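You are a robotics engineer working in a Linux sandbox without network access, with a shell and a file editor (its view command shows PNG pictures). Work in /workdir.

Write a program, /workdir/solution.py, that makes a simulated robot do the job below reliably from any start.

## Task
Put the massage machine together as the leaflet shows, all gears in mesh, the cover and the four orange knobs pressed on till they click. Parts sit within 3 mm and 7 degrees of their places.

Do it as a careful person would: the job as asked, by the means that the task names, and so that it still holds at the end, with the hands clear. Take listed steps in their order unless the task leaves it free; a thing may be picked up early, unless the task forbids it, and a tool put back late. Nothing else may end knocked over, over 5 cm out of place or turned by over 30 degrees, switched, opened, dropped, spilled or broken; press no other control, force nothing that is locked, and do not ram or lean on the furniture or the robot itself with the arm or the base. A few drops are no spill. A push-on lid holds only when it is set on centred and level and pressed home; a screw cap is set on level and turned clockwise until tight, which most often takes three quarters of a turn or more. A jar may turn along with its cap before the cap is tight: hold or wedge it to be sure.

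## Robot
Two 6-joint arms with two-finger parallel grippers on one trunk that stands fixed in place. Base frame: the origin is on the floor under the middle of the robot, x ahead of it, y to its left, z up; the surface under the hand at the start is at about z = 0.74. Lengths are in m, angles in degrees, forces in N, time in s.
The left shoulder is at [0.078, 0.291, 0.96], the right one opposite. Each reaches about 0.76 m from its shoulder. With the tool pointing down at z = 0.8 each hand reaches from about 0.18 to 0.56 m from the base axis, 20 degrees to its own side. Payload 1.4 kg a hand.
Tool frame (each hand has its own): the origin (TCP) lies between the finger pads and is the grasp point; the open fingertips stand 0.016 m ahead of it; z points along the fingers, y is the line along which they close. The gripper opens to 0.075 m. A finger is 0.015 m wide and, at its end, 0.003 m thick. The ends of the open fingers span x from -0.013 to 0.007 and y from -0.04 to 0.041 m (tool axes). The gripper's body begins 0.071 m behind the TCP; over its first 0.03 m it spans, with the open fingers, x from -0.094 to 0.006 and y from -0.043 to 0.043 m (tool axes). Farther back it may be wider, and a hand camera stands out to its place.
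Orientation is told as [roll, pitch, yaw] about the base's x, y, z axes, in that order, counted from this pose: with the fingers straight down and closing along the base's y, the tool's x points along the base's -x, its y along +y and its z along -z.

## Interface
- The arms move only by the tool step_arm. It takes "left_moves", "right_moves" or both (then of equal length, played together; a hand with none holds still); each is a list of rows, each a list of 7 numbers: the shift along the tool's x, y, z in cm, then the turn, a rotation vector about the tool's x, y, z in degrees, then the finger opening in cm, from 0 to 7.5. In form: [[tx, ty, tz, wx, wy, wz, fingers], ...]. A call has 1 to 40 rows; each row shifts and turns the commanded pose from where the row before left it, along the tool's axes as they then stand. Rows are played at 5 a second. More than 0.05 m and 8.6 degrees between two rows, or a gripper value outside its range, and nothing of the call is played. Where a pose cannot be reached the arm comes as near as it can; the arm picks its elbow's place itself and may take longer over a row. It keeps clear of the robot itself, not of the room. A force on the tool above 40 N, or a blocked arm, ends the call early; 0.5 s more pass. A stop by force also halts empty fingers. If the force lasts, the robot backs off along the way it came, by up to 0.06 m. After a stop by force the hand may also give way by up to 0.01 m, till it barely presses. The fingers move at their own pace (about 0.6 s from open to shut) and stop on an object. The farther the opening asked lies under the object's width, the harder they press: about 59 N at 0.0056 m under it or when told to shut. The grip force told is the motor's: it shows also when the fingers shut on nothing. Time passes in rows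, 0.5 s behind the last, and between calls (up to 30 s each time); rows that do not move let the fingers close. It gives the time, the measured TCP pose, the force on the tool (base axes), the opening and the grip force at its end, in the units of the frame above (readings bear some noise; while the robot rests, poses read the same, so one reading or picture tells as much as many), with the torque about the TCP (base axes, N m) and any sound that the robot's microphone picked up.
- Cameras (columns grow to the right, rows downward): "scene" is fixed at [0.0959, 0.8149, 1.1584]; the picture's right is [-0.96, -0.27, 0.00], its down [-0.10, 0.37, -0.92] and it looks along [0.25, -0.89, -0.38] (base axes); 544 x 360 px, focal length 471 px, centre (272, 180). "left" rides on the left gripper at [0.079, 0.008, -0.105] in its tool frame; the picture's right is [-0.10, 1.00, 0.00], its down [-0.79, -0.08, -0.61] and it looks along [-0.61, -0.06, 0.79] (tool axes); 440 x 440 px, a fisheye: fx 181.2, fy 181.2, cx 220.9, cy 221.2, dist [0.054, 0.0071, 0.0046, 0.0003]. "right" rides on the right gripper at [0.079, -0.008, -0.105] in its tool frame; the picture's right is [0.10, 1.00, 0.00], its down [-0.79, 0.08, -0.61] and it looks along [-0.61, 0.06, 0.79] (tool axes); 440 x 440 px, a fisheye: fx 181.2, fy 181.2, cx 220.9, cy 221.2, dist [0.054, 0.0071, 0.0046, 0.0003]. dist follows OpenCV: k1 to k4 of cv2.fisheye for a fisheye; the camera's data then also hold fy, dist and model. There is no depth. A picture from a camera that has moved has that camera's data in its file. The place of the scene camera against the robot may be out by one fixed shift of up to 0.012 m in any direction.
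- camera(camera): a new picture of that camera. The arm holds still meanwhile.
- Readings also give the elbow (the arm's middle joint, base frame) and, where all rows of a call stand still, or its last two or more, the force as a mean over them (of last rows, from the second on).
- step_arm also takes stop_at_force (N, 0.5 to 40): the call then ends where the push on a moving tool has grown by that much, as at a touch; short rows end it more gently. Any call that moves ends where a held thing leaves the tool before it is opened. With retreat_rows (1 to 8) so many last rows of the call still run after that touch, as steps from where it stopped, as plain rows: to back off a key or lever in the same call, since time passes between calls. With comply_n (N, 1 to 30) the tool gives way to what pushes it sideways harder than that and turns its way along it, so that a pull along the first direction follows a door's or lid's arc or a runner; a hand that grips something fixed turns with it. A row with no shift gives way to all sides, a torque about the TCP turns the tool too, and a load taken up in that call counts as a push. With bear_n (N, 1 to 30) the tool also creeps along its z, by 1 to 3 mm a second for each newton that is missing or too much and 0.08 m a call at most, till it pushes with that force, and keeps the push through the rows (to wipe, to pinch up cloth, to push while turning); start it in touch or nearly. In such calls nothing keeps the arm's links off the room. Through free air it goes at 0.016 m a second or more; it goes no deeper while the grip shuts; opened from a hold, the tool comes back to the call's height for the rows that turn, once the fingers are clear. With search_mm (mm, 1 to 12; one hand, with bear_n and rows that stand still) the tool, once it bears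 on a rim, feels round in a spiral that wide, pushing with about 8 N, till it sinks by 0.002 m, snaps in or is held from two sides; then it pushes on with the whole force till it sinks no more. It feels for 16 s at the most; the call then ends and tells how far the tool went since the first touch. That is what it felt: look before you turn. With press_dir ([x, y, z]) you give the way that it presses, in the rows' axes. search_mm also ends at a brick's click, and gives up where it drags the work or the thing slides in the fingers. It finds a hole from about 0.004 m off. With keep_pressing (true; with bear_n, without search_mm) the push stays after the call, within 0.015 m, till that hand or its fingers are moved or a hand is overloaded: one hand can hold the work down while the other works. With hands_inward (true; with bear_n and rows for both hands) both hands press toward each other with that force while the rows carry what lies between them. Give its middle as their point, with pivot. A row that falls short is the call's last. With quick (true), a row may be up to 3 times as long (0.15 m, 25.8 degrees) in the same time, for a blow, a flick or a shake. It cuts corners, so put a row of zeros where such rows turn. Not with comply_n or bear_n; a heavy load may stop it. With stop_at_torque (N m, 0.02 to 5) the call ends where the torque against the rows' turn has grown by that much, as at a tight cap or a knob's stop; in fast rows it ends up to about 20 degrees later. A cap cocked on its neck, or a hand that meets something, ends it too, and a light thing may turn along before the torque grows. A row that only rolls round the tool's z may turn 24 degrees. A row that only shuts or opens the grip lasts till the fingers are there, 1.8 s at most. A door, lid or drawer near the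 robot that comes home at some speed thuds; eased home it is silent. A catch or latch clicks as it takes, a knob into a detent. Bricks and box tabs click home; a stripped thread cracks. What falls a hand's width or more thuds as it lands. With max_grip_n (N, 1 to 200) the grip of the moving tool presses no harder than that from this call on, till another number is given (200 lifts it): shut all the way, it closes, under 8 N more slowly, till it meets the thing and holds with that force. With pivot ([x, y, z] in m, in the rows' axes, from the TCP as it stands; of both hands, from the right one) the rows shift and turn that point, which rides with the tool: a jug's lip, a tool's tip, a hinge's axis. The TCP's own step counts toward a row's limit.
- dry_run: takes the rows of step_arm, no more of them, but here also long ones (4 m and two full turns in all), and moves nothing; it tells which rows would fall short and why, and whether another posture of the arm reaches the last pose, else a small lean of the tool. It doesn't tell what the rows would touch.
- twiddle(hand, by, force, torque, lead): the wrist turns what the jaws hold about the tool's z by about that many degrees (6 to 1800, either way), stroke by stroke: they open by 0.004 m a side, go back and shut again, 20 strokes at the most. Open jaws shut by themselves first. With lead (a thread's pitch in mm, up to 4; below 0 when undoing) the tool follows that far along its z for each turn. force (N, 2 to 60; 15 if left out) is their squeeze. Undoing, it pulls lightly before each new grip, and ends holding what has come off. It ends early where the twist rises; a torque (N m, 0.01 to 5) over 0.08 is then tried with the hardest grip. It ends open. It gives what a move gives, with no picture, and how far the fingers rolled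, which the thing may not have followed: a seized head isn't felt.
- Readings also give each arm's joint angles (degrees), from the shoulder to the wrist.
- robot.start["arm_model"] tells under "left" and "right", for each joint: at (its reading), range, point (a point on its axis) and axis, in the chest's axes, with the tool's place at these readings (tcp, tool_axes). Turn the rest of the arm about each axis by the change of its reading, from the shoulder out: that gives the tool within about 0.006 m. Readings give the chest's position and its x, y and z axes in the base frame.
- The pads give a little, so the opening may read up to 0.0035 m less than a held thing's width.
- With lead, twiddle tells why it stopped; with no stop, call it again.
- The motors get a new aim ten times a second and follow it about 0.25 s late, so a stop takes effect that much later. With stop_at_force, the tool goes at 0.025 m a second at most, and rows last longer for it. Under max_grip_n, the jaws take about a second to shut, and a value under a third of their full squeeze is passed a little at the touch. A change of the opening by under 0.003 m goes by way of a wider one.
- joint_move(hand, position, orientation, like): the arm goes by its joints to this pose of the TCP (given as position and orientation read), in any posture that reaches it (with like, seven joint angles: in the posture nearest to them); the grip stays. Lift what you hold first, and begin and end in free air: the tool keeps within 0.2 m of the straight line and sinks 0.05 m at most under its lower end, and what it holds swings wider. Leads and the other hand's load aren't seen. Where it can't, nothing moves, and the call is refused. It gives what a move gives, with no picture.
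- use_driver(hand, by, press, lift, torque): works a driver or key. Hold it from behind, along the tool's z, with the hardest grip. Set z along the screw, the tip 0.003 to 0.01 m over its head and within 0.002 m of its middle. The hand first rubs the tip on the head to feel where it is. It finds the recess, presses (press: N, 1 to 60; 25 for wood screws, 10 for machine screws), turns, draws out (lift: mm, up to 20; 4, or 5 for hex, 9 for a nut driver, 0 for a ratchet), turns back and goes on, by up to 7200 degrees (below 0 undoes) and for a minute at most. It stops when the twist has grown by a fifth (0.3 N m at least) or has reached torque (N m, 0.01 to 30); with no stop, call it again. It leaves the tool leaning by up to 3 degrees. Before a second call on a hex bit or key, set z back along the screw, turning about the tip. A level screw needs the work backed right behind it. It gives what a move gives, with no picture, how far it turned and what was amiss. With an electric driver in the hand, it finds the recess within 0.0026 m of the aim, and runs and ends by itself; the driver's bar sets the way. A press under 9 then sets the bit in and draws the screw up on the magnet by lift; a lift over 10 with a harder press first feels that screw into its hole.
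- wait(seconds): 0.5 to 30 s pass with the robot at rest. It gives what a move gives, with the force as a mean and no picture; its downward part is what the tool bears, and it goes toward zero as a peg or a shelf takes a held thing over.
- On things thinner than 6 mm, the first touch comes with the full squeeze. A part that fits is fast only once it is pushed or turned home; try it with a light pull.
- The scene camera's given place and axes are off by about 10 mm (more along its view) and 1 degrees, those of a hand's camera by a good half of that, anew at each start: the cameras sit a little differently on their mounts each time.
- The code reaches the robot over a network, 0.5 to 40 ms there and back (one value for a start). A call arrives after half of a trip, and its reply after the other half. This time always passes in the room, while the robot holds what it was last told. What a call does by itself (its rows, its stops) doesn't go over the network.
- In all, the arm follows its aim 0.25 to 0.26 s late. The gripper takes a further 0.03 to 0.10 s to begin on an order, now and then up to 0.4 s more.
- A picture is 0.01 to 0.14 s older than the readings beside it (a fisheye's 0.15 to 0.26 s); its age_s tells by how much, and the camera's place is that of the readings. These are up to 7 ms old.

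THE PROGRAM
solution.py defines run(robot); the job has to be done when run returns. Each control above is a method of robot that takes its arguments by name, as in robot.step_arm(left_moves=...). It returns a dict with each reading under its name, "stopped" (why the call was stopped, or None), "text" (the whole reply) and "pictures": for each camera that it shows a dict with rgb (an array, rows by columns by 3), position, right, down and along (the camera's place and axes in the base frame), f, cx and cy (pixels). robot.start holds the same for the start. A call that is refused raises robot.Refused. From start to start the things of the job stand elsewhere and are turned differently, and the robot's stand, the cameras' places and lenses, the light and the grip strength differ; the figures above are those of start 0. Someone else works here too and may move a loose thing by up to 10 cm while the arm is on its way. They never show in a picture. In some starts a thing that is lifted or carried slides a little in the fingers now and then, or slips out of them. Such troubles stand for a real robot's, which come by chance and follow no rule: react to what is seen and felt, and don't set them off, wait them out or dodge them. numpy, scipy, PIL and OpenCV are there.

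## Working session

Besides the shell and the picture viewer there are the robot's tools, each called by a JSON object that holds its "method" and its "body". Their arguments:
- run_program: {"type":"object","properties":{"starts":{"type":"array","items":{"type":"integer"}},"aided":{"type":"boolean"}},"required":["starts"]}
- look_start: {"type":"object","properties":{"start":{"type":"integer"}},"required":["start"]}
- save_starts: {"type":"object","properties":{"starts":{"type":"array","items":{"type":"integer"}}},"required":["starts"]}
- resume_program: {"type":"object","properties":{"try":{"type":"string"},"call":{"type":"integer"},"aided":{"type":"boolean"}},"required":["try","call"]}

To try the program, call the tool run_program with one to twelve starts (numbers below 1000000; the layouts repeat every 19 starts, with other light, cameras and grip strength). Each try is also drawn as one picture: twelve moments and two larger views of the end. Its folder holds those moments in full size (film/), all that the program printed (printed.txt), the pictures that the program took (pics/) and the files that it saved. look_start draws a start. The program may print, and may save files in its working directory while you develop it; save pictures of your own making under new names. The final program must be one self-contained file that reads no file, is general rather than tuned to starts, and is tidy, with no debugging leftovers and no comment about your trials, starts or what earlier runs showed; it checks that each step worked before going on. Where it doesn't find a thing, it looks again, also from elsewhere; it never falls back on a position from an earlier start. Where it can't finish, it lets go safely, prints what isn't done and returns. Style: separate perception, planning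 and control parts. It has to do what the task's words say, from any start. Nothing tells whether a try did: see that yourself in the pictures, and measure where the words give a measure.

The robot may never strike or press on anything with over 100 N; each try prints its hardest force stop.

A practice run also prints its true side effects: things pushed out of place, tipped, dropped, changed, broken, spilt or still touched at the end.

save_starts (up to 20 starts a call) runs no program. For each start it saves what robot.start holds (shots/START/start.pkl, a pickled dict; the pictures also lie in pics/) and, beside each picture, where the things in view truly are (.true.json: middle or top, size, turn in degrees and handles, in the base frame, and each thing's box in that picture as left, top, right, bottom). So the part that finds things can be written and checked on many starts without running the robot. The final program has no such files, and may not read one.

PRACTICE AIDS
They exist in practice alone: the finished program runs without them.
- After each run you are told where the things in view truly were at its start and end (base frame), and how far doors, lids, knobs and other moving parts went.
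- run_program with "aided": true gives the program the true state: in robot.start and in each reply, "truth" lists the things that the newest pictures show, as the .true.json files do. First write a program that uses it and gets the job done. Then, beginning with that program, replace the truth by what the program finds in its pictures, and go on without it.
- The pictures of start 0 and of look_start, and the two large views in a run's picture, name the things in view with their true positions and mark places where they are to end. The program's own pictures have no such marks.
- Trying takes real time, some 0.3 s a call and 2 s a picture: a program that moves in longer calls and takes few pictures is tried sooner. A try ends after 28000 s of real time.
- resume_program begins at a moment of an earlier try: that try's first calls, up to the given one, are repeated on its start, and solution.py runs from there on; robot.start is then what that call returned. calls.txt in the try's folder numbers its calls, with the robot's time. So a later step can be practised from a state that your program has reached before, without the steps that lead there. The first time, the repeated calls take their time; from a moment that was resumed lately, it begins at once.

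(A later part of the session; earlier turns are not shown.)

```bash
cd /workdir && cat src/30_shapes.py src/35_finding.py
```

```text
# ----------------------------------------------------------------------------
# Perception: the shapes of the fingers and of the machine's parts
# ----------------------------------------------------------------------------
FINGER = np.array([(5.5, 0, 16), (5.5, 2.85, 16), (4.7, 7.1, -6.3), (6.4, 14.3, -29.3), (6.9, 23.2, -52.3),
                   (6.9, 26, -62), (-20, 26, -62), (-60, 2.5, -62), (-51.8, 2.46, -35.3),
                   (-22.7, 0.33, -3.3), (-5.9, 0, 16)])
MOTOR_RING = (-15.1, 27.8)
POSTS = (-60.15, -15.05, 15.05, 60.15)


def nominal_mount(hand):
    along = unit(np.array([-0.61, -0.0612 * SIDE[hand], 0.79]))
    right = np.array([-0.1 * SIDE[hand], 0.995, 0])
    right = unit(right - along * (right @ along))
    return pose(np.c_[right, np.cross(along, right), along], (79, 8 * SIDE[hand], -105.2))


def gripper_outlines(opening):
    """Polygons in the tool's axes that cover the gripper in its own camera's picture."""
    outlines = [np.array([(7, -44, -60), (7, 44, -60), (-12, 50, -110), (-12, 34, -200),
                          (-12, -34, -200), (-12, -50, -110)], float)]
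    for s in (1, -1):
        finger = (FINGER + (0, opening / 2, 0)) * (1, s, 1)
        outlines += [finger, np.vstack([finger[:6], (6.9, s * (opening / 2 + 1), -62)])]
    return outlines


def fingers_shape(opening):
    edges = (((5.5, 3.15, 14), (4.7, 7.1, -6.3), 7), ((4.7, 7.6, -8.3), (6.4, 14.3, -29.3), 8),
             ((6.4, 14.3, -29.3), (6.9, 23.2, -52.3), 10), ((5.5, 0.5, 16), (5.5, 1.1, 16), 3),
             ((-4.9, 0, 16), (3.5, 0, 16), 3), ((-22.7, 0.33, -3.3), (-6.9, 0, 15), 8),
             ((-51.8, 2.46, -35.3), (-22.7, 0.33, -3.3), 10))
    points, tangents, kinds = join([line(a, b, n, LIGHT) for a, b, n in edges])
    points = points + (0, opening / 2, 0)
    both = join([(points, tangents, kinds), (points * (1, -1, 1), tangents * (-1, 1, -1), kinds)])
    return lambda eye: both


def seen_over_rim(points, eye):
    at_rim = points + (50 - points[:, 2:]) / (eye[2] - points[:, 2:]) * (eye - points)
    return (np.abs(at_rim[:, 0]) < 105) & (np.abs(at_rim[:, 1]) < 70)


def housing_shape():
    outer, inner = rounded(109.2, 74.45, 14.4, 50, COOL), rounded(106.7, 71.95, 11.9, 50, DARK)
    foot = rounded(107.6, 72.85, 14.4, 0.4, COOL, 6.5)
    wires = (((-39.7, -27.8), (-37.95, 11.9), 12), ((39.6, -27.8), (36, 17.9), 14), ((34, 20.5), (7.9, 29), 10))
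    fittings = [arc(MOTOR_RING, 17.95, 18.05, 36, RIDGE)] + [line((*a, 8.3), (*b, 8.3), n, VALLEY) for a, b, n in wires]
    for s in (1, -1):
        fittings += [line((s * 27.9, -31.8, 18.2), (s * 27.9, -53.7, 18.2), 10, RIDGE),
                     line((s * 14, -29.8, 18.2), (s * 26, -29.8, 18.2), 6, RIDGE),
                     line((s * 14, -55.7, 18.2), (s * 26, -55.7, 18.2), 6, RIDGE)]
    fittings = join(fittings)

    def shape(eye):
        return join([only(outer, facing(outer, eye) < -0.02), inner, only(foot, facing(foot, eye) > 0.05),
                     only(fittings, seen_over_rim(fittings[0], eye))])
    return shape


def closed_shape(drives, discs):
    """The housing with its cover on, and with drive gears and discs at these places."""
    lid, brim = rounded(110, 75, 14.3, 53.3, GREY, 4), rounded(110, 75, 14.3, 53.3, STEP)
    foot = rounded(107.6, 72.85, 14.4, 0.4, GREY, 6.5)
    top = Solid(Prism(oblong(10.5, 49.6, 1.6, (20, 4)), 53.3, 68),
                *[Prism(circle(11.1, drive[:2, 3], 24), 53.3, 59.2) for drive in drives],
                *[Prism(circle(8, drive[:2, 3], 12), 59.2, 69.2, NONE, NONE) for drive in drives])

    def shape(eye):
        edges = join([only(lid, facing(lid, eye) < -0.02), only(brim, facing(brim, eye) >= -0.02),
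                      only(foot, facing(foot, eye) > 0.1), top(eye)])
        for disc, level in itertools.product(discs, (0, 6)):
            points = edges[0]
            share = np.maximum(disc[2, 3] + level - points[:, 2:], 0) / (eye[2] - points[:, 2:])
            edges = only(edges, np.linalg.norm((points + share * (eye - points) - disc[:3, 3])[:, :2], axis=1) > 45)
        for disc in discs:
            high, low = (arc(disc[:2, 3], 42.6, disc[2, 3] + z, 56, DARK) for z in (6, 0))
            edges = join([edges, only(high, facing(high, eye) < 0), only(low, facing(low, eye) > 0.05)])
        return edges
    return shape


def disc_shape(disc, knob, places):
    """A disc with knobs at these places on it."""
    def shape(eye):
        balls = [(knob(eye - at), at) for at in places]
        return join([disc(eye)] + [(points + at, tangents, kinds) for (points, tangents, kinds), at in balls])
    return shape


def square_edges(eye):
    """The edges that show of the square end of a drive gear's shaft."""
    curves = []
    for turn in map(rot_z, np.arange(4) * np.pi / 2):
        shown = (eye @ turn)[:2] > 6
        side = [line((5.5, -5.5, 41.5), (5.5, 5.5, 41.5), 8, STEP)]
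        side += [line((6, -6, 32), (6, 6, 32), 8, STEP)] if shown[0] else []
        side += [line((5.7, 5.7, 32.5), (5.7, 5.7, 40.5), 6, STEP)] if shown.any() else []
        curves.append([vectors @ turn.T for vectors in join(side)[:2]])
    return join(curves)


def square_votes(picture, seen):
    """How well the square end of a drive gear's shaft follows the picture's edges, turned on tooth by tooth."""
    votes, shifts = [], np.array(list(itertools.product(np.linspace(-1, 1, 5), repeat=2)))[:, None]
    for tooth in range(6):
        turned = seen @ pose(rot_z(tooth * 15 * DEG))
        points, tangents = square_edges(inv(turned)[:3, 3])
        pixels = picture.project(apply(turned, points))
        along = picture.project(apply(turned, points + tangents)) - pixels

        def contrast(way):
            a, b = (np.log(np.maximum(picture.sample(pixels + shifts + s * way), 0) + 15) for s in (0.75, -0.75))
            return np.linalg.norm(a - b, axis=-1)

        right, wrong = contrast(unit(along)[:, ::-1] * (1, -1)), contrast(unit(along))
        agreement = np.hypot(right, wrong) ** 0.2 * np.cos(np.minimum(4 * np.arctan2(wrong, right), np.pi))
        votes.append((agreement @ (np.linalg.norm(along, axis=1) * picture.shows(pixels))).max())
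    return np.array(votes)
# ----------------------------------------------------------------------------
# Perception: finding the loose parts and the leaflet
# ----------------------------------------------------------------------------
MAP_CELL = 2.0


class TopView:
    """A picture redrawn on a level grid of points, in logarithms of colour."""

    def __init__(self, picture, points):
        pixels, steepness = picture.pixels(points), picture.steepness(points)
        self.shown = (picture.shows(pixels) & (steepness > 0.4)).astype(np.float32)
        self.weight = cv2.blur(self.shown, (11, 11)) ** 2 * steepness ** 4
        self.colour = np.log(np.maximum(picture.sample(pixels), 0) + 8)
        self.grey = self.colour.mean(-1)

    def ring_mean(self, values, inner, outer, waves=0):
        """Mean of the values on a ring round each cell, or the size of a wave that runs round the ring."""
        steps = np.arange(-np.ceil(outer / MAP_CELL), np.ceil(outer / MAP_CELL) + 1) * MAP_CELL
        offsets = steps + 1j * steps[:, None]
        ring = ((np.abs(offsets) >= inner) & (np.abs(offsets) <= outer)) * np.exp(1j * waves * np.angle(offsets))

        def total(image, kernel):
            return cv2.filter2D(image.astype(np.float32), -1, kernel, borderType=cv2.BORDER_CONSTANT)

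        covered = np.maximum(total(self.shown, np.abs(ring)), 0.6 * np.abs(ring).sum())
        mean = total(values * self.shown, ring.real) / covered
        return np.hypot(mean, total(values * self.shown, ring.imag) / covered) if waves else mean


def by_colour(red, blue, width, inner, outer, gain=1):
    def spot(view):
        tint = view.colour[..., ::2] - view.colour[..., 1:2]
        alike = np.exp(-0.5 * ((tint - (red, blue)) ** 2).sum(-1) / width ** 2)
        return gain * (view.ring_mean(alike, 0, inner) - view.ring_mean(alike, outer, outer + 6))
    return spot


def by_darkness(view):
    blurred = cv2.GaussianBlur(view.grey, (0, 0), 1)
    darker = np.clip((cv2.dilate(blurred * view.shown, np.ones((41, 41))) - view.grey - 0.35) / 0.4, 0, 1)
    tint = np.abs(view.colour[..., 0] - view.colour[..., 2])
    return view.ring_mean(darker * (tint < 0.35), 12, 40) - view.ring_mean(darker, 48, 54)


def by_teeth(view):
    fine = np.clip(view.grey - cv2.GaussianBlur(view.grey, (0, 0), 2), -0.12, 0.12)
    return 65 * view.ring_mean(fine, 27, 32, 24)


@dataclasses.dataclass(eq=False)
class Kind:
    """A sort of part, and how it is found."""

    name: str
    count: int
    solid: Solid
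    period: float  # it looks the same after a turn by this much
    spot: object  # marks it in a top view ...
    level: float  # ... that is drawn at this height over its foot
    shrink: float  # by this share it looks smaller than its solid
    usual: float  # this share of its edges shows in a fair picture
    turns: tuple = (0,)  # its turn is sought from these degrees first ...
    fine_turns: tuple = (0,)  # ... and from these once its place is known

    def match(self, fit):
        return fit.share(least=40) / self.usual

    def fit(self, picture, place, spread, size_doubt=0.04, passes=NARROW):
        """Fits the shape near a place in the base frame; `size_doubt` tells how well its size gives its distance."""
        ray = np.r_[apply(inv(place), picture.pose[:3, 3]) - (0, 0, self.level), 0, 0, 0]
        prior, doubt = inv(picture.pose) @ place @ nudge(-self.shrink * ray), covariance(spread)
        loose = doubt + np.outer(ray, ray) * size_doubt ** 2
        fit = fit_edges(picture, prior, self.solid, loose, passes)
        fit.place = place @ nudge(doubt @ np.linalg.solve(loose, change(prior, fit.seen)))
        return fit

    def seek(self, picture, place):
        """Fits the shape in any turn, near a place on the table."""
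        rough = WIDE if len(self.turns) > 6 else NARROW
        for moves, passes in (([pose(rot_z(a * DEG)) for a in self.turns], rough),
                              ([shift(*at) for at in ((0, 0), *circle(9, count=6))], rough),
                              ([pose(rot_z(a * DEG)) for a in self.fine_turns], NARROW)):
            fits = [self.fit(picture, upright(place) @ move, ON_TABLE, passes=passes) for move in moves]
            fit = max(fits, key=lambda f: f.score)
            place = fit.place
        return fit


BATTERY = Kind("battery", 1, Solid(Prism(oblong(25.6, 10.6, 0, (10, 22)), 0.3, 33.6, COOL)),
               period=180 * DEG, spot=by_colour(-0.44, 0.5, 0.2, 28, 44, 2), level=20, shrink=0.016, usual=0.78,
               turns=tuple(range(-90, 90, 15)))
MOTOR = Kind("motor", 1, Solid(Prism(circle(16, count=48), 0, 18.5),
                               Prism(cog(10, 10, 14.4, 2.1, 0.95), 19, 29, WARM, sides=False),
                               Prism(circle(7, count=24), 29, 39.7, WARM)),
             period=36 * DEG, spot=by_colour(0.3, -1.1, 0.33, 8, 24), level=27, shrink=0.032, usual=0.65,
             turns=(-12, 0, 12))
IDLER = Kind("idler", 2, Solid(Prism(cog(12, 12.6, 17, 2.1, 1.3), 0, 8, RED, sides=False),
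                               Prism(circle(8.1, count=24), 8, 20, RED)),
             period=30 * DEG, spot=by_colour(0.95, -0.13, 0.28, 11, 24), level=10, shrink=0.023, usual=0.63,
             turns=(-10, 0, 10))
DRIVE = Kind("drive gear", 2, Solid(Prism(cog(24, 27.7, 32, 2.1, 1.4), 0, 8, LIGHT, LIGHT, sides=False),
                                    Prism(circle(11.1), 8, 32), Prism(oblong(6.1, 6.1, 0, (5, 5)), 32, 42)),
             period=90 * DEG, spot=by_teeth, level=8, shrink=0.025, usual=0.5, turns=(-5, 0, 5))
COVER = Kind("cover", 1, Solid(Prism(oblong(110, 75, 14.3, (24, 36)), 6.3, 9.6),
                               Prism(oblong(10.5, 49.6, 1.6, (24, 6)), 9.6, 24.3),
                               marks=[arc((s * 60.15, 0), 12.3, 9.6, 28, STEP) for s in (1, -1)]),
             period=180 * DEG, spot=None, level=9, shrink=0.006, usual=0.69)
DISC = Kind("disc", 2, Solid(Prism(circle(43.1, count=80), 0, 6, DARK), Prism(circle(11.25), 6, 21.7, DARK),
                             *[Prism(circle(4, (s * 29, 0), 12), 6, 15, STEP, LIGHT) for s in (1, -1)]),
            period=180 * DEG, spot=by_darkness, level=6, shrink=0.017, usual=0.65, fine_turns=tuple(range(0, 180, 10)))
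KNOB = Kind("knob", 4, Ball(14.3, 11.4, RED),
            period=360 * DEG, spot=by_colour(0.5, -0.52, 0.17, 10, 22), level=12, shrink=0.018, usual=0.63)
KINDS = (BATTERY, MOTOR, IDLER, DRIVE, COVER, DISC, KNOB)
ON_TABLE = (8, 8, 1.5, 0.008, 0.008, 0.3)


def upright(place):
    return flat(place[0, 3], place[1, 3], yaw_of(place))


def find_parts(pictures, kind, low, high, count):
    """Places of parts of this kind on the table between two corners, the surest first."""
    if kind is COVER:
        for picture in pictures[::-1]:
            for guess in box_places(picture, TABLE + kind.level, 4):
                fit = fit_edges(picture, inv(picture.pose) @ flat(*guess), kind.solid, ON_TABLE, WIDEST)
                if fit.share(least=200) > 0.6:
                    return [upright(picture.pose @ fit.seen)]
        return []
    axes = [np.arange(a - kind.solid.radius - 15, b + kind.solid.radius + 15, MAP_CELL) for a, b in zip(low, high)]
    points = np.stack(np.meshgrid(*axes, TABLE + kind.level), -1)[:, :, 0]
    views = [TopView(picture, points) for picture in pictures]
    signs = np.array([cv2.GaussianBlur(view.weight * np.maximum(kind.spot(view), 0), (0, 0), 1) for view in views])
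    marks = signs.sum(0) / (sum(view.weight for view in views) + 0.1)
    inside = ((points[..., :2] > low) & (points[..., :2] < high)).all(-1)
    peaks = np.argwhere((marks == cv2.dilate(marks, np.ones((13, 13)))) & (marks > 0.2) & inside)
    found = []
    for r, c in sorted(peaks, key=lambda cell: -marks[tuple(cell)])[:count + 3]:
        fits = [kind.seek(pictures[i], flat(*points[r, c, :2])) for i in np.argsort(-signs[:, r, c])[:3]]
        fit = max(fits, key=kind.match)
        if kind.match(fit) > max(0.54, 0.46 / np.sqrt(marks[r, c])):
            found.append((sum(map(kind.match, fits + [fit])) * np.sqrt(marks[r, c]), upright(fit.place)))
    return [place for _, place in sorted(found, key=lambda f: -f[0])[:count]]


def box_places(picture, z, count):
    """Places at which the picture shows a rectangle of the housing's size at this height."""
    cell, found = 4.0, []
    grid = np.stack(np.meshgrid(*[np.arange(-130, 131) * cell] * 2), -1)
    for yaw in np.radians(np.arange(-90, 90, 6)):
        points = np.concatenate([grid @ rot_z(yaw)[:2, :2].T + (420, -60), np.full(grid.shape[:2] + (1,), z)], -1)
        pixels = picture.pixels(points)
        shown = cv2.erode(picture.shows(pixels).astype(np.uint8), np.ones((3, 3)))
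        image = np.log(np.maximum(picture.sample(pixels), 0) + 15)
        dx, dy = (np.linalg.norm(cv2.Sobel(image, cv2.CV_32F, *d), axis=-1) for d in ((1, 0), (0, 1)))
        ends = cv2.dilate(cv2.blur(np.clip(dx - 2 * dy, 0, 0.6) * shown, (1, 29)), np.ones((1, 7)))
        sides = cv2.dilate(cv2.blur(np.clip(dy - 2 * dx, 0, 0.6) * shown, (47, 1)), np.ones((7, 1)))
        score = sum(np.sqrt(np.abs(np.roll(ends, s * 27, 1))) + np.sqrt(np.abs(np.roll(sides, s * 18, 0)))
                    for s in (1, -1))
        for r, c in np.argwhere((score == cv2.dilate(score, np.ones((15, 15)))) & (score > 0.8)):
            found.append((score[r, c], *points[r, c, :2], yaw))
    places = []
    for _, x, y, yaw in sorted(found, reverse=True):
        if len(places) < count and all(np.hypot(x - a, y - b) > 20 or abs(wrap(yaw - c, np.pi)) > 0.15
                                       for a, b, c in places):
            places.append((x, y, yaw))
    return places


def leaflet_points(foot, across, up):
    """Points on the leaflet's sloping face."""
    across, up = np.broadcast_arrays(across, up)
    return apply(foot, np.stack([up * np.cos(60 * DEG), across, up * np.sin(60 * DEG)], -1))


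def find_leaflet(pictures):
    """Pose of the middle of the leaflet's foot: there its print looks the same from all sides."""
    across = np.arange(-440, 441, 5.0)

    def agreement(x, yaw):
        points = leaflet_points(flat(x, 0, yaw), across, np.arange(15, 240, 5.0)[:, None])
        prints, shown = [], []
        for picture in pictures:
            pixels = picture.pixels(points)
            grey = np.log(np.maximum(picture.sample(pixels), 0).mean(-1) + 15)
            shown.append(picture.shows(pixels))
            detail = cv2.GaussianBlur(grey, (0, 0), 1) - cv2.GaussianBlur(grey, (0, 0), 4)
            prints.append(np.clip(detail, -0.15, 0.15) * shown[-1])
        shared = (np.sum(prints, 0) ** 2 - np.sum(np.square(prints), 0)) / np.maximum(np.sum(shown, 0), 3) ** 2
        windows = np.convolve(np.sqrt(np.maximum(shared.mean(0), 0)), np.ones(81), "same")
        return windows.max(), x, yaw, across[windows.argmax()]

    best = max(agreement(x, yaw) for x in np.arange(480, 800, 20) for yaw in (-8 * DEG, 0, 8 * DEG))
    for step in (10, 5):
        best = max(agreement(best[1] + i * step, best[2] + j * step * 0.4 * DEG)
                   for i, j in itertools.product((-1, 0, 1), repeat=2))
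    return flat(best[1], 0, best[2]) @ shift(y=best[3] + 10)


def find_platform(pictures):
    """Pose of the front of the robot's platform, from its outline against what lies below."""
    def contrast(x, yaw):
        front, total = flat(x, 0, yaw, 0), 0
        for picture in pictures:
            z = PLATFORM[int(picture.pose[0, 3] < x)]
            points = apply(front, [[(side, y, z) for y in range(-400, 401, 10)] for side in (-1.5, 1.5)])
            pixels = picture.pixels(points)
            grey = np.log(np.maximum(picture.sample(pixels), 0).mean(-1) + 15)
            total += (np.clip(grey[1] - grey[0], -0.3, 0.3) * picture.shows(pixels).all(0)).sum()
        return total, x, yaw

    _, x, yaw = max(contrast(x, yaw) for x in np.arange(140, 186, 1.5) for yaw in np.radians(np.arange(-2, 2.1, 0.5)))
    return flat(x, 0, yaw, 0)
```

```bash
cd /workdir && cat src/40_calibration.py src/45_scene.py
```

```text
# ----------------------------------------------------------------------------
# Perception: where the hands truly are, learnt from pictures of the housing
# ----------------------------------------------------------------------------
SLACK = np.radians([0.145, 0.055, 0.03, 0.047, 0.056, 0.05])  # half the play in each joint's gear


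class Calibration:
    """Kalman filter over both arms' reading errors and the housing's place on the table."""

    OFFSET, BASE, MOUNT, SAG, PLAY, DRIFT = (slice(6 * i, 6 * i + 6) for i in range(6))
    ARM_MEAN = np.r_[np.radians([0, 0.6, -0.4, 0, 0, 0]), 0, 0, -2.6, 0, -1.05 * DEG, 0, 0.55, [0] * 5,
                     np.radians([0, 0.042, 0.05, 0.475, 2.2, 0]), -SLACK, [0] * 6]
    ARM_SPREAD = np.r_[np.radians([1, 0.5, 0.5, 2.7, 2.3, 2.7]), 12, 4, 2, np.radians([0.35, 0.3, 0.2]),
                       0.3, 0.3, 0.5, [0.3 * DEG] * 3, np.radians([1e-4, 0.015, 0.05, 0.15, 0.3, 1e-4]),
                       [0.03 * DEG] * 6, [0.7] * 3, [0.09 * DEG] * 3]
    ARM = {"left": slice(0, 36), "right": slice(36, 72)}
    HOUSING = slice(72, 75)

    def __init__(self):
        self.state = np.r_[self.ARM_MEAN, self.ARM_MEAN, 400, 0, 0]
        self.doubt = np.diag(np.r_[self.ARM_SPREAD, self.ARM_SPREAD, 1, 1, 1] ** 2)
        self.mounts = {hand: nominal_mount(hand) for hand in SIDE}

    @property
    def housing(self):
        return flat(*self.state[self.HOUSING])

    def set_housing(self, place, spread=(50, 50, 0.3)):
        self.state[self.HOUSING] = place[0, 3], place[1, 3], yaw_of(place)
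        self.doubt[self.HOUSING, :] = self.doubt[:, self.HOUSING] = 0
        self.loosen_housing(spread)

    def loosen_housing(self, spread):
        self.doubt[self.HOUSING, self.HOUSING] += np.diag(np.square(spread))

    def travelled(self, hand, distance):
        """What a picture told about the small unexplained error fades as the arm moves on."""
        keep = np.exp(-(distance + 5) / 80)
        drift = np.arange(72)[self.ARM[hand]][self.DRIFT]
        self.state[drift] *= keep
        self.doubt[drift, :] *= keep
        self.doubt[:, drift] *= keep
        self.doubt[drift, drift] += (1 - keep ** 2) * self.ARM_SPREAD[self.DRIFT] ** 2

    def tool(self, hand, q, play=0.0, state=None):
        """True tool pose for read joint angles; `play` tells on which side each joint's slack lies."""
        x = (self.state if state is None else state)[self.ARM[hand]]
        bent = q + x[self.OFFSET] + x[self.SAG] * gravity_torques(links(hand, q)) + x[self.PLAY] * play
        shoulder = shift(60, 300 * SIDE[hand], 900)
        flange = shoulder @ nudge(x[self.BASE]) @ inv(shoulder) @ forward(hand, bent)
        return flange @ nudge(x[self.DRIFT] - (0, 0, 2.9, 0, 0, 0))

    def mount(self, hand, state=None):
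        x = (self.state if state is None else state)[self.ARM[hand]]
        return nudge(x[self.MOUNT]) @ self.mounts[hand]

    def camera(self, hand, q, play, state=None):
        return self.tool(hand, q, play, state) @ self.mount(hand, state)

    def joints(self, hand, tool, rounds=4):
        """Readings at which the tool truly has this pose, or None."""
        offset = self.state[self.ARM[hand]][self.OFFSET]
        aim = tool
        for _ in range(rounds):
            q = inverse(hand, aim)
            if q is None:
                return None
            q = q - offset
            aim = aim @ inv(self.tool(hand, q)) @ tool
        return q

    def _view(self, hand, q, play, state):
        """The housing's pose in the camera's axes, and its derivative by the state."""
        def seen(x):
            return inv(self.camera(hand, q, play, x)) @ flat(*x[self.HOUSING])

        here, jacobian = seen(state), np.zeros((6, 75))
        for i in np.r_[self.ARM[hand], self.HOUSING]:
            jacobian[:, i] = change(here, seen(state + 1e-5 * (np.arange(75) == i))) / 1e-5
        return here, jacobian

    def expect(self, hand, q, play):
        seen, jacobian = self._view(hand, q, play, self.state)
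        return seen, jacobian @ self.doubt @ jacobian.T

    def learn(self, hand, q, play, fit):
        state = self.state
        for _ in range(5):
            seen, jacobian = self._view(hand, q, play, state)
            doubt = np.linalg.solve(np.eye(75) + self.doubt @ jacobian.T @ fit.info @ jacobian, self.doubt)
            miss = change(seen, fit.seen) + jacobian @ (state - self.state)
            before, state = state, self.state + doubt @ jacobian.T @ (fit.pull + fit.info @ miss)
            if np.abs(jacobian @ (state - before) * (1, 1, 1, 200, 200, 200)).max() < 3:
                break
        self.state, self.doubt = state, (doubt + doubt.T) / 2


def find_mount(picture, hand, opening):
    """The camera's place on the gripper, from the outline of the fingers."""
    prior = inv(nominal_mount(hand))
    along = nominal_mount(hand)[:3, 2]
    guesses = [prior @ pose(at=along * d + aside) for d in (-12, -6, 0, 6, 12)
               for aside in ((0, 0, 0), (0, 5, 0), (0, -5, 0), (4, 0, 3), (-4, 0, -3))]
    fit = best_fit(picture, guesses, fingers_shape(opening), [6] * 3 + [0.006] * 3, prior=prior)
    return inv(fit.seen), fit.score
# ----------------------------------------------------------------------------
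# Perception: what is known of the scene, and what a picture adds to it
# ----------------------------------------------------------------------------
HOUSING_SHAPE = housing_shape()
HOUSING_BOX = Prism(oblong(110, 75, 14.5, (2, 2)), 0, 50)
TABLE_LOW, TABLE_HIGH = np.array([140, -560]), np.array([790, 560])
FIRM = (0.4, 0.3, 0.2, 0.004, 0.02, 0.01)  # how far a held part gives at the fingertips ...
TIPPED = (4, 0.5, 0.2, 0.012, 0.07, 0.015)  # ... and how far once it has tipped


class Part:
    """`place` is in the base frame while the part is loose, the tool's while held, the housing's once mounted."""

    def __init__(self, kind, place):
        self.kind, self.place = kind, place
        self.sure = True  # whether it has been seen since it was gripped
        self.votes = np.zeros(6)  # of a drive gear: for the tooth that its square shaft points to

    def hulls(self, frame=np.eye(4)):
        return [apply(frame @ self.place, hull) for hull in self.kind.solid.hulls()]

    def weigh_turn(self, picture, fit):
        """Settles how a drive gear's shaft is turned, by all pictures of it so far."""
        if self.kind is DRIVE:
            self.votes = self.votes + square_votes(picture, fit.seen)
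            tooth = self.votes.argmax()
            self.place, self.votes = self.place @ pose(rot_z(tooth * 15 * DEG)), np.roll(self.votes, -tooth)


class Scene:
    def __init__(self):
        self.calibration = Calibration()
        self.machine_found = False
        self.leaflet = self.platform = None
        self.loose, self.mounted = [], []
        self.footing = []  # spots known to be on the table

    @property
    def housing(self):
        return self.calibration.housing

    @property
    def cover(self):
        return next((part for part in self.mounted if part.kind is COVER), None)

    def machine_shape(self):
        drives, discs = ([part.place for part in self.mounted if part.kind is kind] for kind in (DRIVE, DISC))
        return closed_shape(drives, discs) if self.cover else HOUSING_SHAPE

    def machine_height(self):
        return max([HOUSING_BOX.high] + [part.place[2, 3] + part.kind.solid.height for part in self.mounted])

    def mounted_hulls(self, kinds=KINDS):
        return [hull for part in self.mounted if part.kind in kinds for hull in part.hulls(self.housing)]

    def foreseen(self, seats, kept):
        """The scene as it will be when these seats are filled, with loose parts of one kind kept."""
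        future, kinds = copy.copy(self), {seat.kind for seat in seats} - {kept}
        future.mounted = self.mounted + [Part(seat.kind, seat.drawn) for seat in seats]
        future.loose = [part for part in self.loose if part.kind not in kinds]
        return future

    def track_machine(self, picture, arm):
        """Fits the machine near where it is expected, and learns from it where the hand truly is.

        Returns whether enough of it was seen to be sure of its place.
        """
        seen, doubt = self.calibration.expect(arm.hand, arm.q, arm.play)
        if not self.machine_found or picture.steepness(self.housing[:3, 3]) < 0.45:
            return False
        clear = picture.without(self.mounted_hulls([KNOB] if self.cover else KINDS))
        fit = fit_edges(clear, seen, self.machine_shape(), 4 * doubt, WIDEST)
        miss = change(seen, fit.seen)
        moved = miss @ np.linalg.solve(doubt + np.linalg.pinv(fit.info), miss) > 30
        sure = fit.both_ways(35 if moved else 18) > 0.37 and fit.share(least=90 if moved else 60) > 0.45
        if sure and moved:
            self.calibration.loosen_housing((5, 5, 0.03))
        if sure or (fit.share(least=50) > 0.55 and not moved):
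            self.calibration.learn(arm.hand, arm.q, arm.play, fit)
        return sure

    def search_machine(self, picture, arm):
        """Seeks the machine all over the picture."""
        guesses = [flat(x, y, yaw + turn) for x, y, yaw in box_places(picture, TABLE + 51, 10) for turn in (0, np.pi)]
        if self.mounted:
            guesses = [g for g in guesses if np.cos(yaw_of(g) - yaw_of(self.housing)) > 0]
        spread = (30, 30, 3, 0.01, 0.01, 0.1) if self.mounted else (30, 30, 30, 0.1, 0.1, 0.1)
        fits = [fit_edges(picture, inv(picture.pose) @ g, self.machine_shape(), spread, WIDEST) for g in guesses]
        fits = [f for f in fits if f.share(least=200) > 0.5 and f.both_ways(45) > 0.37
                and (self.mounted or f.share(RIDGE, VALLEY) > 0.35)]
        if not fits:
            return False
        fit = max(fits, key=lambda f: f.share(least=200) + f.share(RIDGE, VALLEY))
        self.calibration.set_housing(picture.pose @ fit.seen)
        self.calibration.learn(arm.hand, arm.q, arm.play, fit)
        self.machine_found = True
        return True

    def machine_hulls(self):
        return [apply(self.housing, np.vstack([HOUSING_BOX.at(0), HOUSING_BOX.at(54)]))] + self.mounted_hulls()

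    def table_only(self, picture):
        """The picture without the machine, the leaflet and the platform."""
        face = leaflet_points(self.leaflet, np.linspace(-215, 215, 12), np.linspace(3, 310, 8)[:, None])
        return picture.without([face.reshape(-1, 3)] + self.machine_hulls()).without_platform(self.platform)

    def view_of(self, picture, place):
        """The picture without what may stand in front of a place on the table."""
        part, eye = apply(inv(self.housing), [place[:3, 3], picture.pose[:3, 3]])[:, :2]
        in_front = (np.minimum(np.abs(part), eye * np.sign(part)) > HOUSING_BOX.outline.max(0)).any()
        return picture.without([] if in_front else self.machine_hulls()).without_platform(self.platform)

    def past_walls(self, picture, place):
        """The picture without those walls of the housing that may hide a part at this place in it."""
        x, y, z = np.abs(apply(inv(self.housing), place[:3, 3]))
        low, high = (apply(self.housing, HOUSING_BOX.at(level)) for level in (0, HOUSING_BOX.high))
        near = facing((low, np.roll(low, -1, 0) - low), picture.pose[:3, 3]) > 0
        panels = np.stack([low, high, np.roll(high, -1, 0), np.roll(low, -1, 0)], 1)
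        return picture.without(panels[near] if x < 105 and y < 70 and z < 42 else [])

    def missing(self, kind):
        return kind.count - sum(part.kind is kind for part in self.mounted + self.loose)

    def take_stock(self, pictures):
        """Finds all that stands on the table anew."""
        if self.leaflet is None:
            self.leaflet, self.platform = find_leaflet(pictures), find_platform(pictures)
        pictures, self.loose = [self.table_only(picture) for picture in pictures], []
        for kind in KINDS:
            if self.missing(kind):
                places = find_parts(pictures, kind, TABLE_LOW, TABLE_HIGH, self.missing(kind))
                self.loose += [Part(kind, place) for place in places]
        for part, picture in itertools.product([part for part in self.loose if part.kind is DRIVE], pictures):
            fit = DRIVE.fit(picture, part.place, (3, 3, 1, 0.006, 0.006, 0.03))
            if fit.share(least=100) > 0.5 and np.linalg.norm(fit.seen[:3, 3]) < 300:
                part.weigh_turn(picture, fit)
        self.footing += [point[:2] for part in self.loose for point in np.vstack(part.hulls())]

    def see_loose(self, picture, part, turn_known):
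        """Fits a loose part where it is expected. Returns whether it is there."""
        picture, kind, place = self.view_of(picture, part.place), part.kind, upright(part.place)
        if turn_known:
            fits = [kind.fit(picture, place @ shift(*at), (4, 4, 1, 0.006, 0.006, 0.05))
                    for at in ((0, 0), *circle(5, count=4))]
            fit = max(fits, key=kind.match)
        else:
            fit = kind.seek(picture, place)
        if kind.match(fit) < 0.67:
            return False
        moved = change(place, fit.place)
        teeth = round(moved[5] / (15 * DEG)) if kind is DRIVE else 0
        place = upright(fit.place) @ pose(rot_z(-teeth * 15 * DEG))
        fit = kind.fit(picture, place, (6, 6, 1.3, 0.004, 0.004, 0.05), 0.012)
        part.place = upright(fit.place) @ shift(z=fit.place[2, 3] - TABLE)
        part.votes = part.votes * (np.linalg.norm(moved[:2]) < 10)
        part.weigh_turn(picture, fit)
        return True

    def hides(self, picture, part):
        """Whether the platform or the machine covers much of a loose part."""
        pixels = picture.pixels(np.vstack(part.hulls()))
        return self.view_of(picture, part.place).shows(pixels).sum() < 0.6 * picture.shows(pixels).sum()

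    def seek_loose(self, picture, part):
        """Seeks a part that is no longer in its place round about it."""
        at = part.place[:2, 3]
        others = [other.place[:2, 3] for other in self.loose if other is not part]
        for place in find_parts([self.table_only(picture)], part.kind, at - 130, at + 130, part.kind.count):
            if all(np.linalg.norm(place[:2, 3] - other) > 25 for other in others):
                part.place, part.votes = place, np.zeros(6)
                return True
        return False

    def see_gripped(self, picture, arm):
        """Finds how a part that has not been lifted yet lies in the shut fingers."""
        part = arm.load
        part.place[1, 3] -= apply(part.place, (0, 0, part.kind.level))[1]
        fit = part.kind.fit(picture, arm.tool @ part.place, (2, 2, 0.7, 0.01, 0.01, 0.1), 0.02)
        part.sure = fit.share(least=25) > 0.35 and not self.hides(picture, Part(part.kind, fit.place))
        if part.sure:
            part.place = inv(arm.tool) @ fit.place
            part.weigh_turn(picture, fit)
        return part.sure

    def see_held(self, picture, arm):
        """Follows a part that may have slid down or tipped in the fingers. Returns whether it was seen."""
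        part, tips = arm.load, shift(z=14)
        picture = self.past_walls(picture, arm.tool @ part.place)
        sliding = covariance((0, 0, 3, 0, 0, 0) if part.sure else (2, 2, 3, 0, 0, 0.1))

        def fit(slid, tipped, spread, size_doubt, passes):
            place = arm.tool @ tips @ pose(rot_y(tipped * DEG)) @ inv(arm.tool @ tips) @ shift(z=-slid) @ arm.tool
            doubt = doubt_at(inv(part.place) @ tips, spread) + sliding
            return part.kind.fit(picture, place @ part.place, doubt, size_doubt, passes)

        fits = [fit(slid, 0, FIRM, 0.04 if part.sure else 0.015, NARROW) for slid in (0, 5, 10)]
        if part.kind is COVER and fits[0].share() < 0.62:
            fits += [fit(slid, tipped, TIPPED, 0.01, WIDEST) for slid in (0, 7, 13) for tipped in range(-32, 33, 8)]
        best = max(fits, key=lambda f: f.share(least=25) + (0.05 if part.kind is COVER else 0.2) * (f is fits[0]))
        seen = best.share(least=25) > (0.46 if part.kind is COVER else 0.35)
        if seen:
            part.place, part.sure = inv(arm.tool) @ best.place, True
        return seen

    def see_in_seat(self, picture, kind, goal):
        """Place in the housing of a part that stands at or straight over its goal, or None."""
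        picture = self.past_walls(picture, self.housing @ goal)
        fits = [kind.fit(picture, self.housing @ shift(z=z) @ goal, (0.6, 0.6, 3, 0.01, 0.01, 0.08))
                for z in (0, 5, 10)]
        fit = max(fits, key=lambda f: f.share(least=25))
        return inv(self.housing) @ fit.place if fit.share(least=25) > 0.3 else None

    def see_disc_turn(self, picture, disc):
        """Finds anew, by its pins and its knobs, how a mounted disc is turned."""
        knobs = [part for part in self.mounted
                 if part.kind is KNOB and np.linalg.norm((part.place - disc.place)[:2, 3]) < DISC.solid.radius]
        shape = disc_shape(DISC.solid, KNOB.solid, [apply(inv(disc.place), knob.place[:3, 3]) for knob in knobs])
        seen = inv(picture.pose) @ self.housing @ disc.place
        fits = [fit_edges(picture, seen @ pose(rot_z(turn * DEG)), shape, (0.7, 0.7, 0.7, 0.015, 0.015, 0.08), NARROW)
                for turn in (0, -8, 8, -16, 16)]
        fit = max(fits, key=lambda f: f.share(LIGHT, RED, least=100) + 0.02 * (f is fits[0]))
        if fit.share(LIGHT, RED, least=100) > 0.1:
            turn = disc.place @ pose(rot_z(yaw_of(inv(seen) @ fit.seen))) @ inv(disc.place)
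            for part in knobs + [disc]:
                part.place = turn @ part.place
```

```bash
cd /workdir && cat src/50_planning.py
```

```text
# ----------------------------------------------------------------------------
# Planning: where each part belongs, how to hold it and which way to go
# ----------------------------------------------------------------------------
POISE = 15  # the open hand takes a last look this high over its grasp


class Grip:
    """A way to hold a kind of part.

    `width` lies between the fingers, which come down wider by `spare`; `tip` is the fingertips' height
    over the part's foot, and `yaws` are the hand's turns against the part. A hand that comes down
    turned on by `skew` turns the part that far as it shuts. The part's axis lies `back` of the fingertips'.
    """

    def __init__(self, width, tip, yaws=range(0, 360, 15), spare=20, skew=0, back=0):
        self.width, self.tip, self.yaws, self.skew, self.back = width, tip, np.radians(yaws), skew * DEG, back
        self.wide, self.ajar = width + spare, width + 7
        self.cost = 10 * abs(self.skew) + back / 2

    def fits(self, opening):
        """Whether the reading of the shut fingers, whose pads give a little, tells of this hold."""
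        return abs(opening + 1 - self.width) < 3

    def tool(self, yaw, lean):
        """The tool's pose in the part's axes. Leaning fingers hold with a corner, so they reach further on."""
        slant = abs(np.sin(lean))
        tips = rot_z(yaw) @ (9 * np.sin(lean) * slant, 0, self.tip + 7.5 * slant)
        return tool_pose(tips, yaw, lean) @ shift(self.back, 0, -16)


GRIPS = {BATTERY: [Grip(22, 17, (0, 180)), Grip(52, 17, (90, 270)),
                   *[Grip(22, 17, (0, 180), 36, skew) for skew in (-35, -20, 20, 35)]],
         MOTOR: [Grip(14, 31, spare=9.5)], IDLER: [Grip(16, 10, spare=9.5)], DRIVE: [Grip(22, 13)],
         COVER: [Grip(21, 10.5, (90, 270))], KNOB: [Grip(28.6, 5.5), Grip(28.6, 9.5, back=3)],
         DISC: [Grip(22.5, 8.5, [a + b for a in (0, 180) for b in range(-45, 46, 15)])]}
DEPTH = {BATTERY: 11.5, MOTOR: 11.5, IDLER: 12, DRIVE: 12, COVER: 7, DISC: 10, KNOB: 8}  # from first touch to home
TEETH = {MOTOR: 10, IDLER: 12, DRIVE: 24}
LEANS = np.radians([0, 10, 20, 30, 40, 50, -4, -8, -16, -24])


class Seat:
    """A part's place in the housing as the leaflet shows it; `mate` is the seat that it meshes with or sits on."""

    def __init__(self, kind, x, y, z, yaw=0.0, mate=None):
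        self.kind, self.drawn, self.mate = kind, flat(x, y, yaw * DEG, z), mate
        self.part, self.done = None, False

    def goal(self):
        """The place, adapted to how the mate truly sits."""
        if self.mate is None or self.mate.part is None:
            return self.drawn
        mate, yaw = self.mate.part.place, yaw_of(self.drawn)
        if self.kind is KNOB:
            return mate @ inv(self.mate.drawn) @ self.drawn
        if self.kind is DISC:
            return self.drawn @ pose(rot_z(wrap(yaw_of(mate) - yaw, DRIVE.period)))
        own, other = TEETH[self.kind], TEETH[self.mate.kind]
        way = np.arctan2(*(self.drawn - self.mate.drawn)[1::-1, 3])
        meshed = way + np.pi + (np.pi - other * (yaw_of(mate) - way)) / own
        return self.drawn @ pose(rot_z(wrap(meshed - yaw, 2 * np.pi / own)))


def alike(kind, place):
    """The place in all turns in which a part looks the same."""
    step = 15 * DEG if kind is KNOB else kind.period
    return [place @ pose(rot_z(k * step)) for k in range(round(2 * np.pi / step))]


def leaflet_steps():
    """The seats in the leaflet's order; those of one step may be filled in any order."""
    motor = Seat(MOTOR, *MOTOR_RING, 6.6, 18)
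    idler = Seat(IDLER, POSTS[1], 0, 27.2, 15, motor)
    idlers = [idler, Seat(IDLER, POSTS[2], 0, 27.2, 0, idler)]
    drives = [Seat(DRIVE, POSTS[0], 0, 27.2, 0, idlers[0]), Seat(DRIVE, POSTS[3], 0, 27.2, 7.5, idlers[1])]
    discs = [Seat(DISC, POSTS[0], 0, 58.2, 0, drives[0]), Seat(DISC, POSTS[3], 0, 58.2, 97.5, drives[1])]
    knobs = [Seat(KNOB, *apply(disc.drawn, (x, 0, 7.5)), mate=disc) for disc in discs for x in (-29, 29)]
    return [[Seat(BATTERY, 0, -42.75, 6.6)], [motor], idlers[:1], idlers[1:], drives, [Seat(COVER, 0, 0, 43.7)],
            discs, knobs]


def hand_points(opening):
    """Points on the gripper, its camera and the wrist, in the tool's axes."""
    edges = np.linspace(FINGER, np.roll(FINGER, -1, 0), 8, endpoint=False).reshape(-1, 3)
    thick = np.interp(edges[:, 2], (-62, -52, -29, -6, 16), (26, 23, 14.3, 7.1, 2.9))
    thick *= np.clip(1 + edges[:, 0] / 80, 0, 1)
    finger = np.vstack([edges * (1, 0, 1), np.c_[edges[:, 0], thick, edges[:, 2]]])
    points = [(finger + (0, opening / 2, 0)) * (1, s, 1) for s in (1, -1)]
    points += [Prism(oblong(50, 45, 0, (6, 6)) - (44, 0), 0, 0).at(z) for z in (-66, -100)]
    points += [Prism(oblong(25, 85, 0, (8, 3)) - (40, 0), 0, 0).at(z) for z in (-105, -135)]
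    points += [Prism(circle(45, (-44, 0), 12), 0, 0).at(z) for z in (-135, -170, -210)]
    points += [[(x, y, z) for x, z in ((88, -97), (68, -112), (106, -117), (86, -133)) for y in (-22, 0, 22)]]
    return np.vstack(points + [np.linspace((0, 0, -115), (70, 0, -105), 6)])


class Relief:
    """Heights of all that a hand must keep clear of, grown by several margins."""

    CELL, CORNER = 2.0, np.array([40, -720])
    MARGINS, COSTS = (2, 4, 8, 16), (np.inf, 3, 1, 0.3)

    def __init__(self, scene, but=None):
        heights = np.zeros((720, 450), np.float32)
        inner = oblong(106, 71, 11, (2, 2))[::-1]
        wall = np.vstack([HOUSING_BOX.outline, HOUSING_BOX.outline[:1], inner, inner[:1]])
        tops = [Prism(wall, 0, 0).at(50)] + [Prism(circle(6, (x, 0), 8), 0, 0).at(39) for x in POSTS]
        tops = [apply(scene.housing, top) for top in tops]
        for parts, frame in ((scene.loose, np.eye(4)), (scene.mounted, scene.housing)):
            tops += [apply(frame @ part.place, prism.at(prism.high))
                     for part in parts if part is not but for prism in part.kind.solid.prisms]
        tops += [Prism(circle(62, shoulder_of(hand)[:2]), 0, 0).at(TABLE + 400) for hand in SIDE]
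        for up in np.arange(0, 310, 5):
            strip = leaflet_points(scene.leaflet, np.array([-220, 220]), up + 5) - scene.leaflet[:3, 0] * 6
            tops.append(np.vstack([strip, strip[::-1] + scene.leaflet[:3, 0] * 60]))
        for top in sorted(tops, key=lambda top: top[0, 2]):
            corners = np.rint((top[:, :2] - self.CORNER) / self.CELL * 16).astype(np.int32)
            cv2.fillPoly(heights, [corners], float(top[0, 2] - TABLE), shift=4)
        heights[:, 0] = 400
        self.to_platform, self.grown = inv(scene.platform), []
        for margin in self.MARGINS:
            size = 2 * int(margin / self.CELL) + 1
            grown = cv2.dilate(heights, cv2.getStructuringElement(cv2.MORPH_ELLIPSE, (size, size)))
            self.grown.append(grown + np.where(grown > 0, margin / 2, 1))

    def crowding(self, points):
        cells = np.clip(np.rint((points[:, :2] - self.CORNER) / self.CELL).astype(int), 0, (449, 719))
        ahead, _, z = apply(self.to_platform, points).T
        gap = np.hypot(np.maximum(ahead, 0), z - np.clip(z, *PLATFORM)).min()
        return next((cost for margin, cost, grown in zip(self.MARGINS, self.COSTS, self.grown)
                     if gap < margin or (z - TABLE < grown[cells[:, 1], cells[:, 0]]).any()), 0)


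class Plan:
    """A hand's way of taking a part to a seat, or first to one of some `stops` on the table."""

    def __init__(self, cost, part, hand, grip, yaw, lean):
        self.cost, self.part, self.hand, self.grip, self.lean = cost, part, hand, grip, lean
        self.heading = yaw_of(part.place) + yaw + grip.skew
        self.seat = self.stops = self.origin = self.hold = None

    def is_like(self, other):
        return (self.hand, self.grip) == (other.hand, other.grip) and abs(wrap(self.heading - other.heading)) < 20 * DEG

    def held(self):
        """The part's place in the tool's axes, with the hand's heading kept as far as the grip allows."""
        yaw = self.heading - self.grip.skew - yaw_of(self.part.place)
        return inv(self.grip.tool(min(self.grip.yaws, key=lambda allowed: abs(wrap(allowed - yaw))), self.lean))

    def grasp(self):
        """The tool's pose for the part's latest place."""
        return self.part.place @ pose(rot_z(self.grip.skew)) @ inv(self.held())


class Planner:
    def __init__(self, scene):
        self.scene, self.calibration = scene, scene.calibration

    def room(self, hand, tool):
        return joint_room(self.calibration.joints(hand, tool, 3))

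    def pose_cost(self, hand, tool, points, relief, rise=35):
        """How awkward it is to come down to this pose."""
        cost = relief.crowding(apply(tool, points))
        if cost == np.inf:
            return cost
        room = self.room(hand, tool)
        if room > 3 * DEG:
            room = min(room, self.room(hand, shift(z=rise) @ tool))
        return cost + max(0, 3 - room / (7 * DEG)) if room > 3 * DEG else np.inf

    def plans(self, part, goals, lean_cost):
        """All ways of carrying a part to one of these goals in the base frame, the best first."""
        relief, plans = Relief(self.scene, part), []
        unturned = flat(*goals[0][:2, 3], 0, goals[0][2, 3])
        for grip, hand, lean in itertools.product(GRIPS[part.kind], SIDE, LEANS):
            wide, ajar = hand_points(grip.wide), hand_points(grip.ajar)

            @functools.cache
            def put_cost(step):
                return self.pose_cost(hand, unturned @ grip.tool(step * 5 * DEG, lean), ajar, relief)

            for yaw in grip.yaws:
                cost = self.pose_cost(hand, part.place @ grip.tool(yaw + grip.skew, lean), wide, relief)
                if cost < np.inf:
                    cost += min(put_cost(round(wrap(yaw_of(goal) + yaw) / (5 * DEG))) for goal in goals)
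                    cost += lean_cost * lean ** 2 + (lean < 0) + grip.cost
                    plans.append(Plan(cost, part, hand, grip, yaw, lean))
        return sorted((plan for plan in plans if plan.cost < np.inf), key=lambda plan: plan.cost)

    def can_take(self, part):
        relief, grip = Relief(self.scene, part), GRIPS[part.kind][0]
        points = hand_points(grip.wide)
        return any(self.pose_cost(hand, part.place @ grip.tool(yaw, lean), points, relief) < 3
                   for lean, hand, yaw in itertools.product(LEANS, SIDE, grip.yaws))

    def to_seat(self, part, seat):
        plans = self.plans(part, alike(part.kind, self.scene.housing @ seat.goal()), 10)
        for plan in plans:
            plan.seat = seat
        return plans

    def free_spots(self, part):
        """Places on the table, amid those where things have stood, with room round them."""
        relief = Relief(self.scene, part)
        hull = cv2.convexHull(np.float32(self.scene.footing))
        grid = [np.array(at) for at in itertools.product(range(200, 660, 12), range(-400, 400, 12))
                if cv2.pointPolygonTest(hull, at, True) > 0.5 * part.kind.solid.radius]
        for room in (14, 4):
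            ring = np.vstack([circle(r, count=40) for r in np.linspace(0, part.kind.solid.radius + room, 6)])
            spots = [at for at in grid if relief.crowding(np.c_[ring + at, np.full(len(ring), TABLE + 2)]) <= 1]
            if len(spots) > 20:
                break
        return spots

    def via_table(self, part, seat, later):
        """Ways of first setting the part down where the `later` planner can take it on to the seat."""
        ends = part.place[:3, 3], (self.scene.housing @ seat.drawn)[:3, 3]
        shoulders = [min(map(shoulder_of, SIDE), key=lambda s: np.linalg.norm(s - end))[:2] for end in ends]

        def stretch(spot):
            return max(abs(np.linalg.norm(spot - shoulder) - 420) for shoulder in shoulders)

        options, tried, place = [], [], part.place
        for spot in sorted(self.free_spots(part), key=stretch):
            if len(tried) == 6 or any(np.linalg.norm(spot - other) < 45 for other in tried):
                continue
            tried.append(spot)
            for turn in np.arange(0, part.kind.period, 45 * DEG)[:1 if part.kind is KNOB else 4]:
                part.place = stop = flat(*spot, yaw_of(self.scene.housing @ seat.drawn) + turn)
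                onward = later.to_seat(part, seat)
                part.place = place
                for plan in self.plans(part, alike(part.kind, stop), 1.5)[:5] if onward else []:
                    plan.cost, plan.seat, plan.stops = plan.cost + onward[0].cost + 2, seat, alike(part.kind, stop)
                    options.append(plan)
        return options

    def ranked(self, part, seat):
        plans = self.to_seat(part, seat)
        if not plans or plans[0].cost > 4:
            plans += self.via_table(part, seat, self)
        return sorted(plans, key=lambda plan: plan.cost)

    def best_turn(self, hand, grip, held, goals):
        """Of goals in the base frame that look alike, the index of the one best reached with a part held so."""
        relief, points = Relief(self.scene), hand_points(grip.ajar)
        for higher in (0, 4):
            tools = [shift(z=higher) @ goal @ inv(held) for goal in goals]
            costs = [self.pose_cost(hand, tool, points, relief) for tool in tools]
            rolls = [self.calibration.joints(hand, tool)[5] if cost < np.inf else 0 for tool, cost in zip(tools, costs)]
            if min(costs) < np.inf:
                return int(np.argmin(costs + 0.3 * np.square(rolls)))
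        return None

    def outline(self, plan):
        """The main poses of a plan, the low ones a little too low and too near the robot."""
        grasp, held = plan.grasp(), plan.held()
        goals = plan.stops or alike(plan.part.kind, self.scene.housing @ plan.seat.goal())
        put = goals[self.best_turn(plan.hand, plan.grip, held, goals) or 0] @ inv(held)
        poses = []
        for low in (grasp, put):
            high = self.within_reach(plan.hand, shift(z=60) @ low)
            poses += [high, shift(-7, 0, -8) @ low, high]
        return poses

    def viewpoint(self, plan):
        """A pose over the part from which the camera sees it past the platform."""
        tool = shift(z=plan.part.kind.solid.height + 22) @ plan.grasp()
        eye = apply(inv(self.scene.platform) @ tool, nominal_mount(plan.hand)[:3, 3])
        tool = self.within_reach(plan.hand, shift(x=max(0, 10 - eye[0])) @ tool)
        relief, points = Relief(self.scene), hand_points(plan.grip.wide)
        rise = next((z for z in range(0, 80, 10) if relief.crowding(apply(shift(z=z) @ tool, points)) < 1), 0)
        return self.within_reach(plan.hand, shift(z=rise) @ tool)

    def release_opening(self, arm, grip):
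        relief = Relief(self.scene)
        openings = np.linspace(grip.wide, grip.ajar, 4)
        return min(openings, key=lambda width: max(1, relief.crowding(apply(arm.tool, hand_points(width)))))

    def within_reach(self, hand, tool, radius=700):
        """The pose, drawn toward the shoulder as far as is needed."""
        away = (tool[:3, 3] - shoulder_of(hand)) * (1, 1, 0)
        distance = np.linalg.norm(away)
        for new in np.arange(min(distance, radius), 100, -5):
            drawn = pose(at=away * (new / distance - 1)) @ tool
            if self.room(hand, drawn) > 3 * DEG:
                return drawn
        return tool

    def route(self, arm, target):
        """Poses to pass on the way to a target: up, across and down."""
        points = hand_points(max(arm.opening, arm.asked_opening))
        if arm.load:
            points = np.vstack([points] + arm.load.hulls())
        relief, start, best = Relief(self.scene), arm.tool, (np.inf, None)
        for height, radius in itertools.product((45, 75, 105, 140, 190), (700, 440, 360)):
            a, b = (shift(z=max(0, TABLE + height - apply(end, points)[:, 2].min())) @ end for end in (start, target))
            way = [self.within_reach(arm.hand, *stop) for stop in ((a,), (a, radius), (b, radius), (b,))]
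            stations = [self.calibration.joints(arm.hand, tool) for tool in way]
            if min(joint_room(q) for q in stations) < 0:
                continue
            passed = np.vstack([np.linspace(p, q, 3 + int(np.abs(q - p).max() / (2.5 * DEG)))
                                for p, q in itertools.pairwise(stations)])
            crowding = relief.crowding(np.vstack([apply(self.calibration.tool(arm.hand, q), points) for q in passed]))
            if best[1] is None or crowding < best[0]:
                best = (crowding, way)
            if crowding == 0:
                break
        return (best[1] or []) + [target]
```

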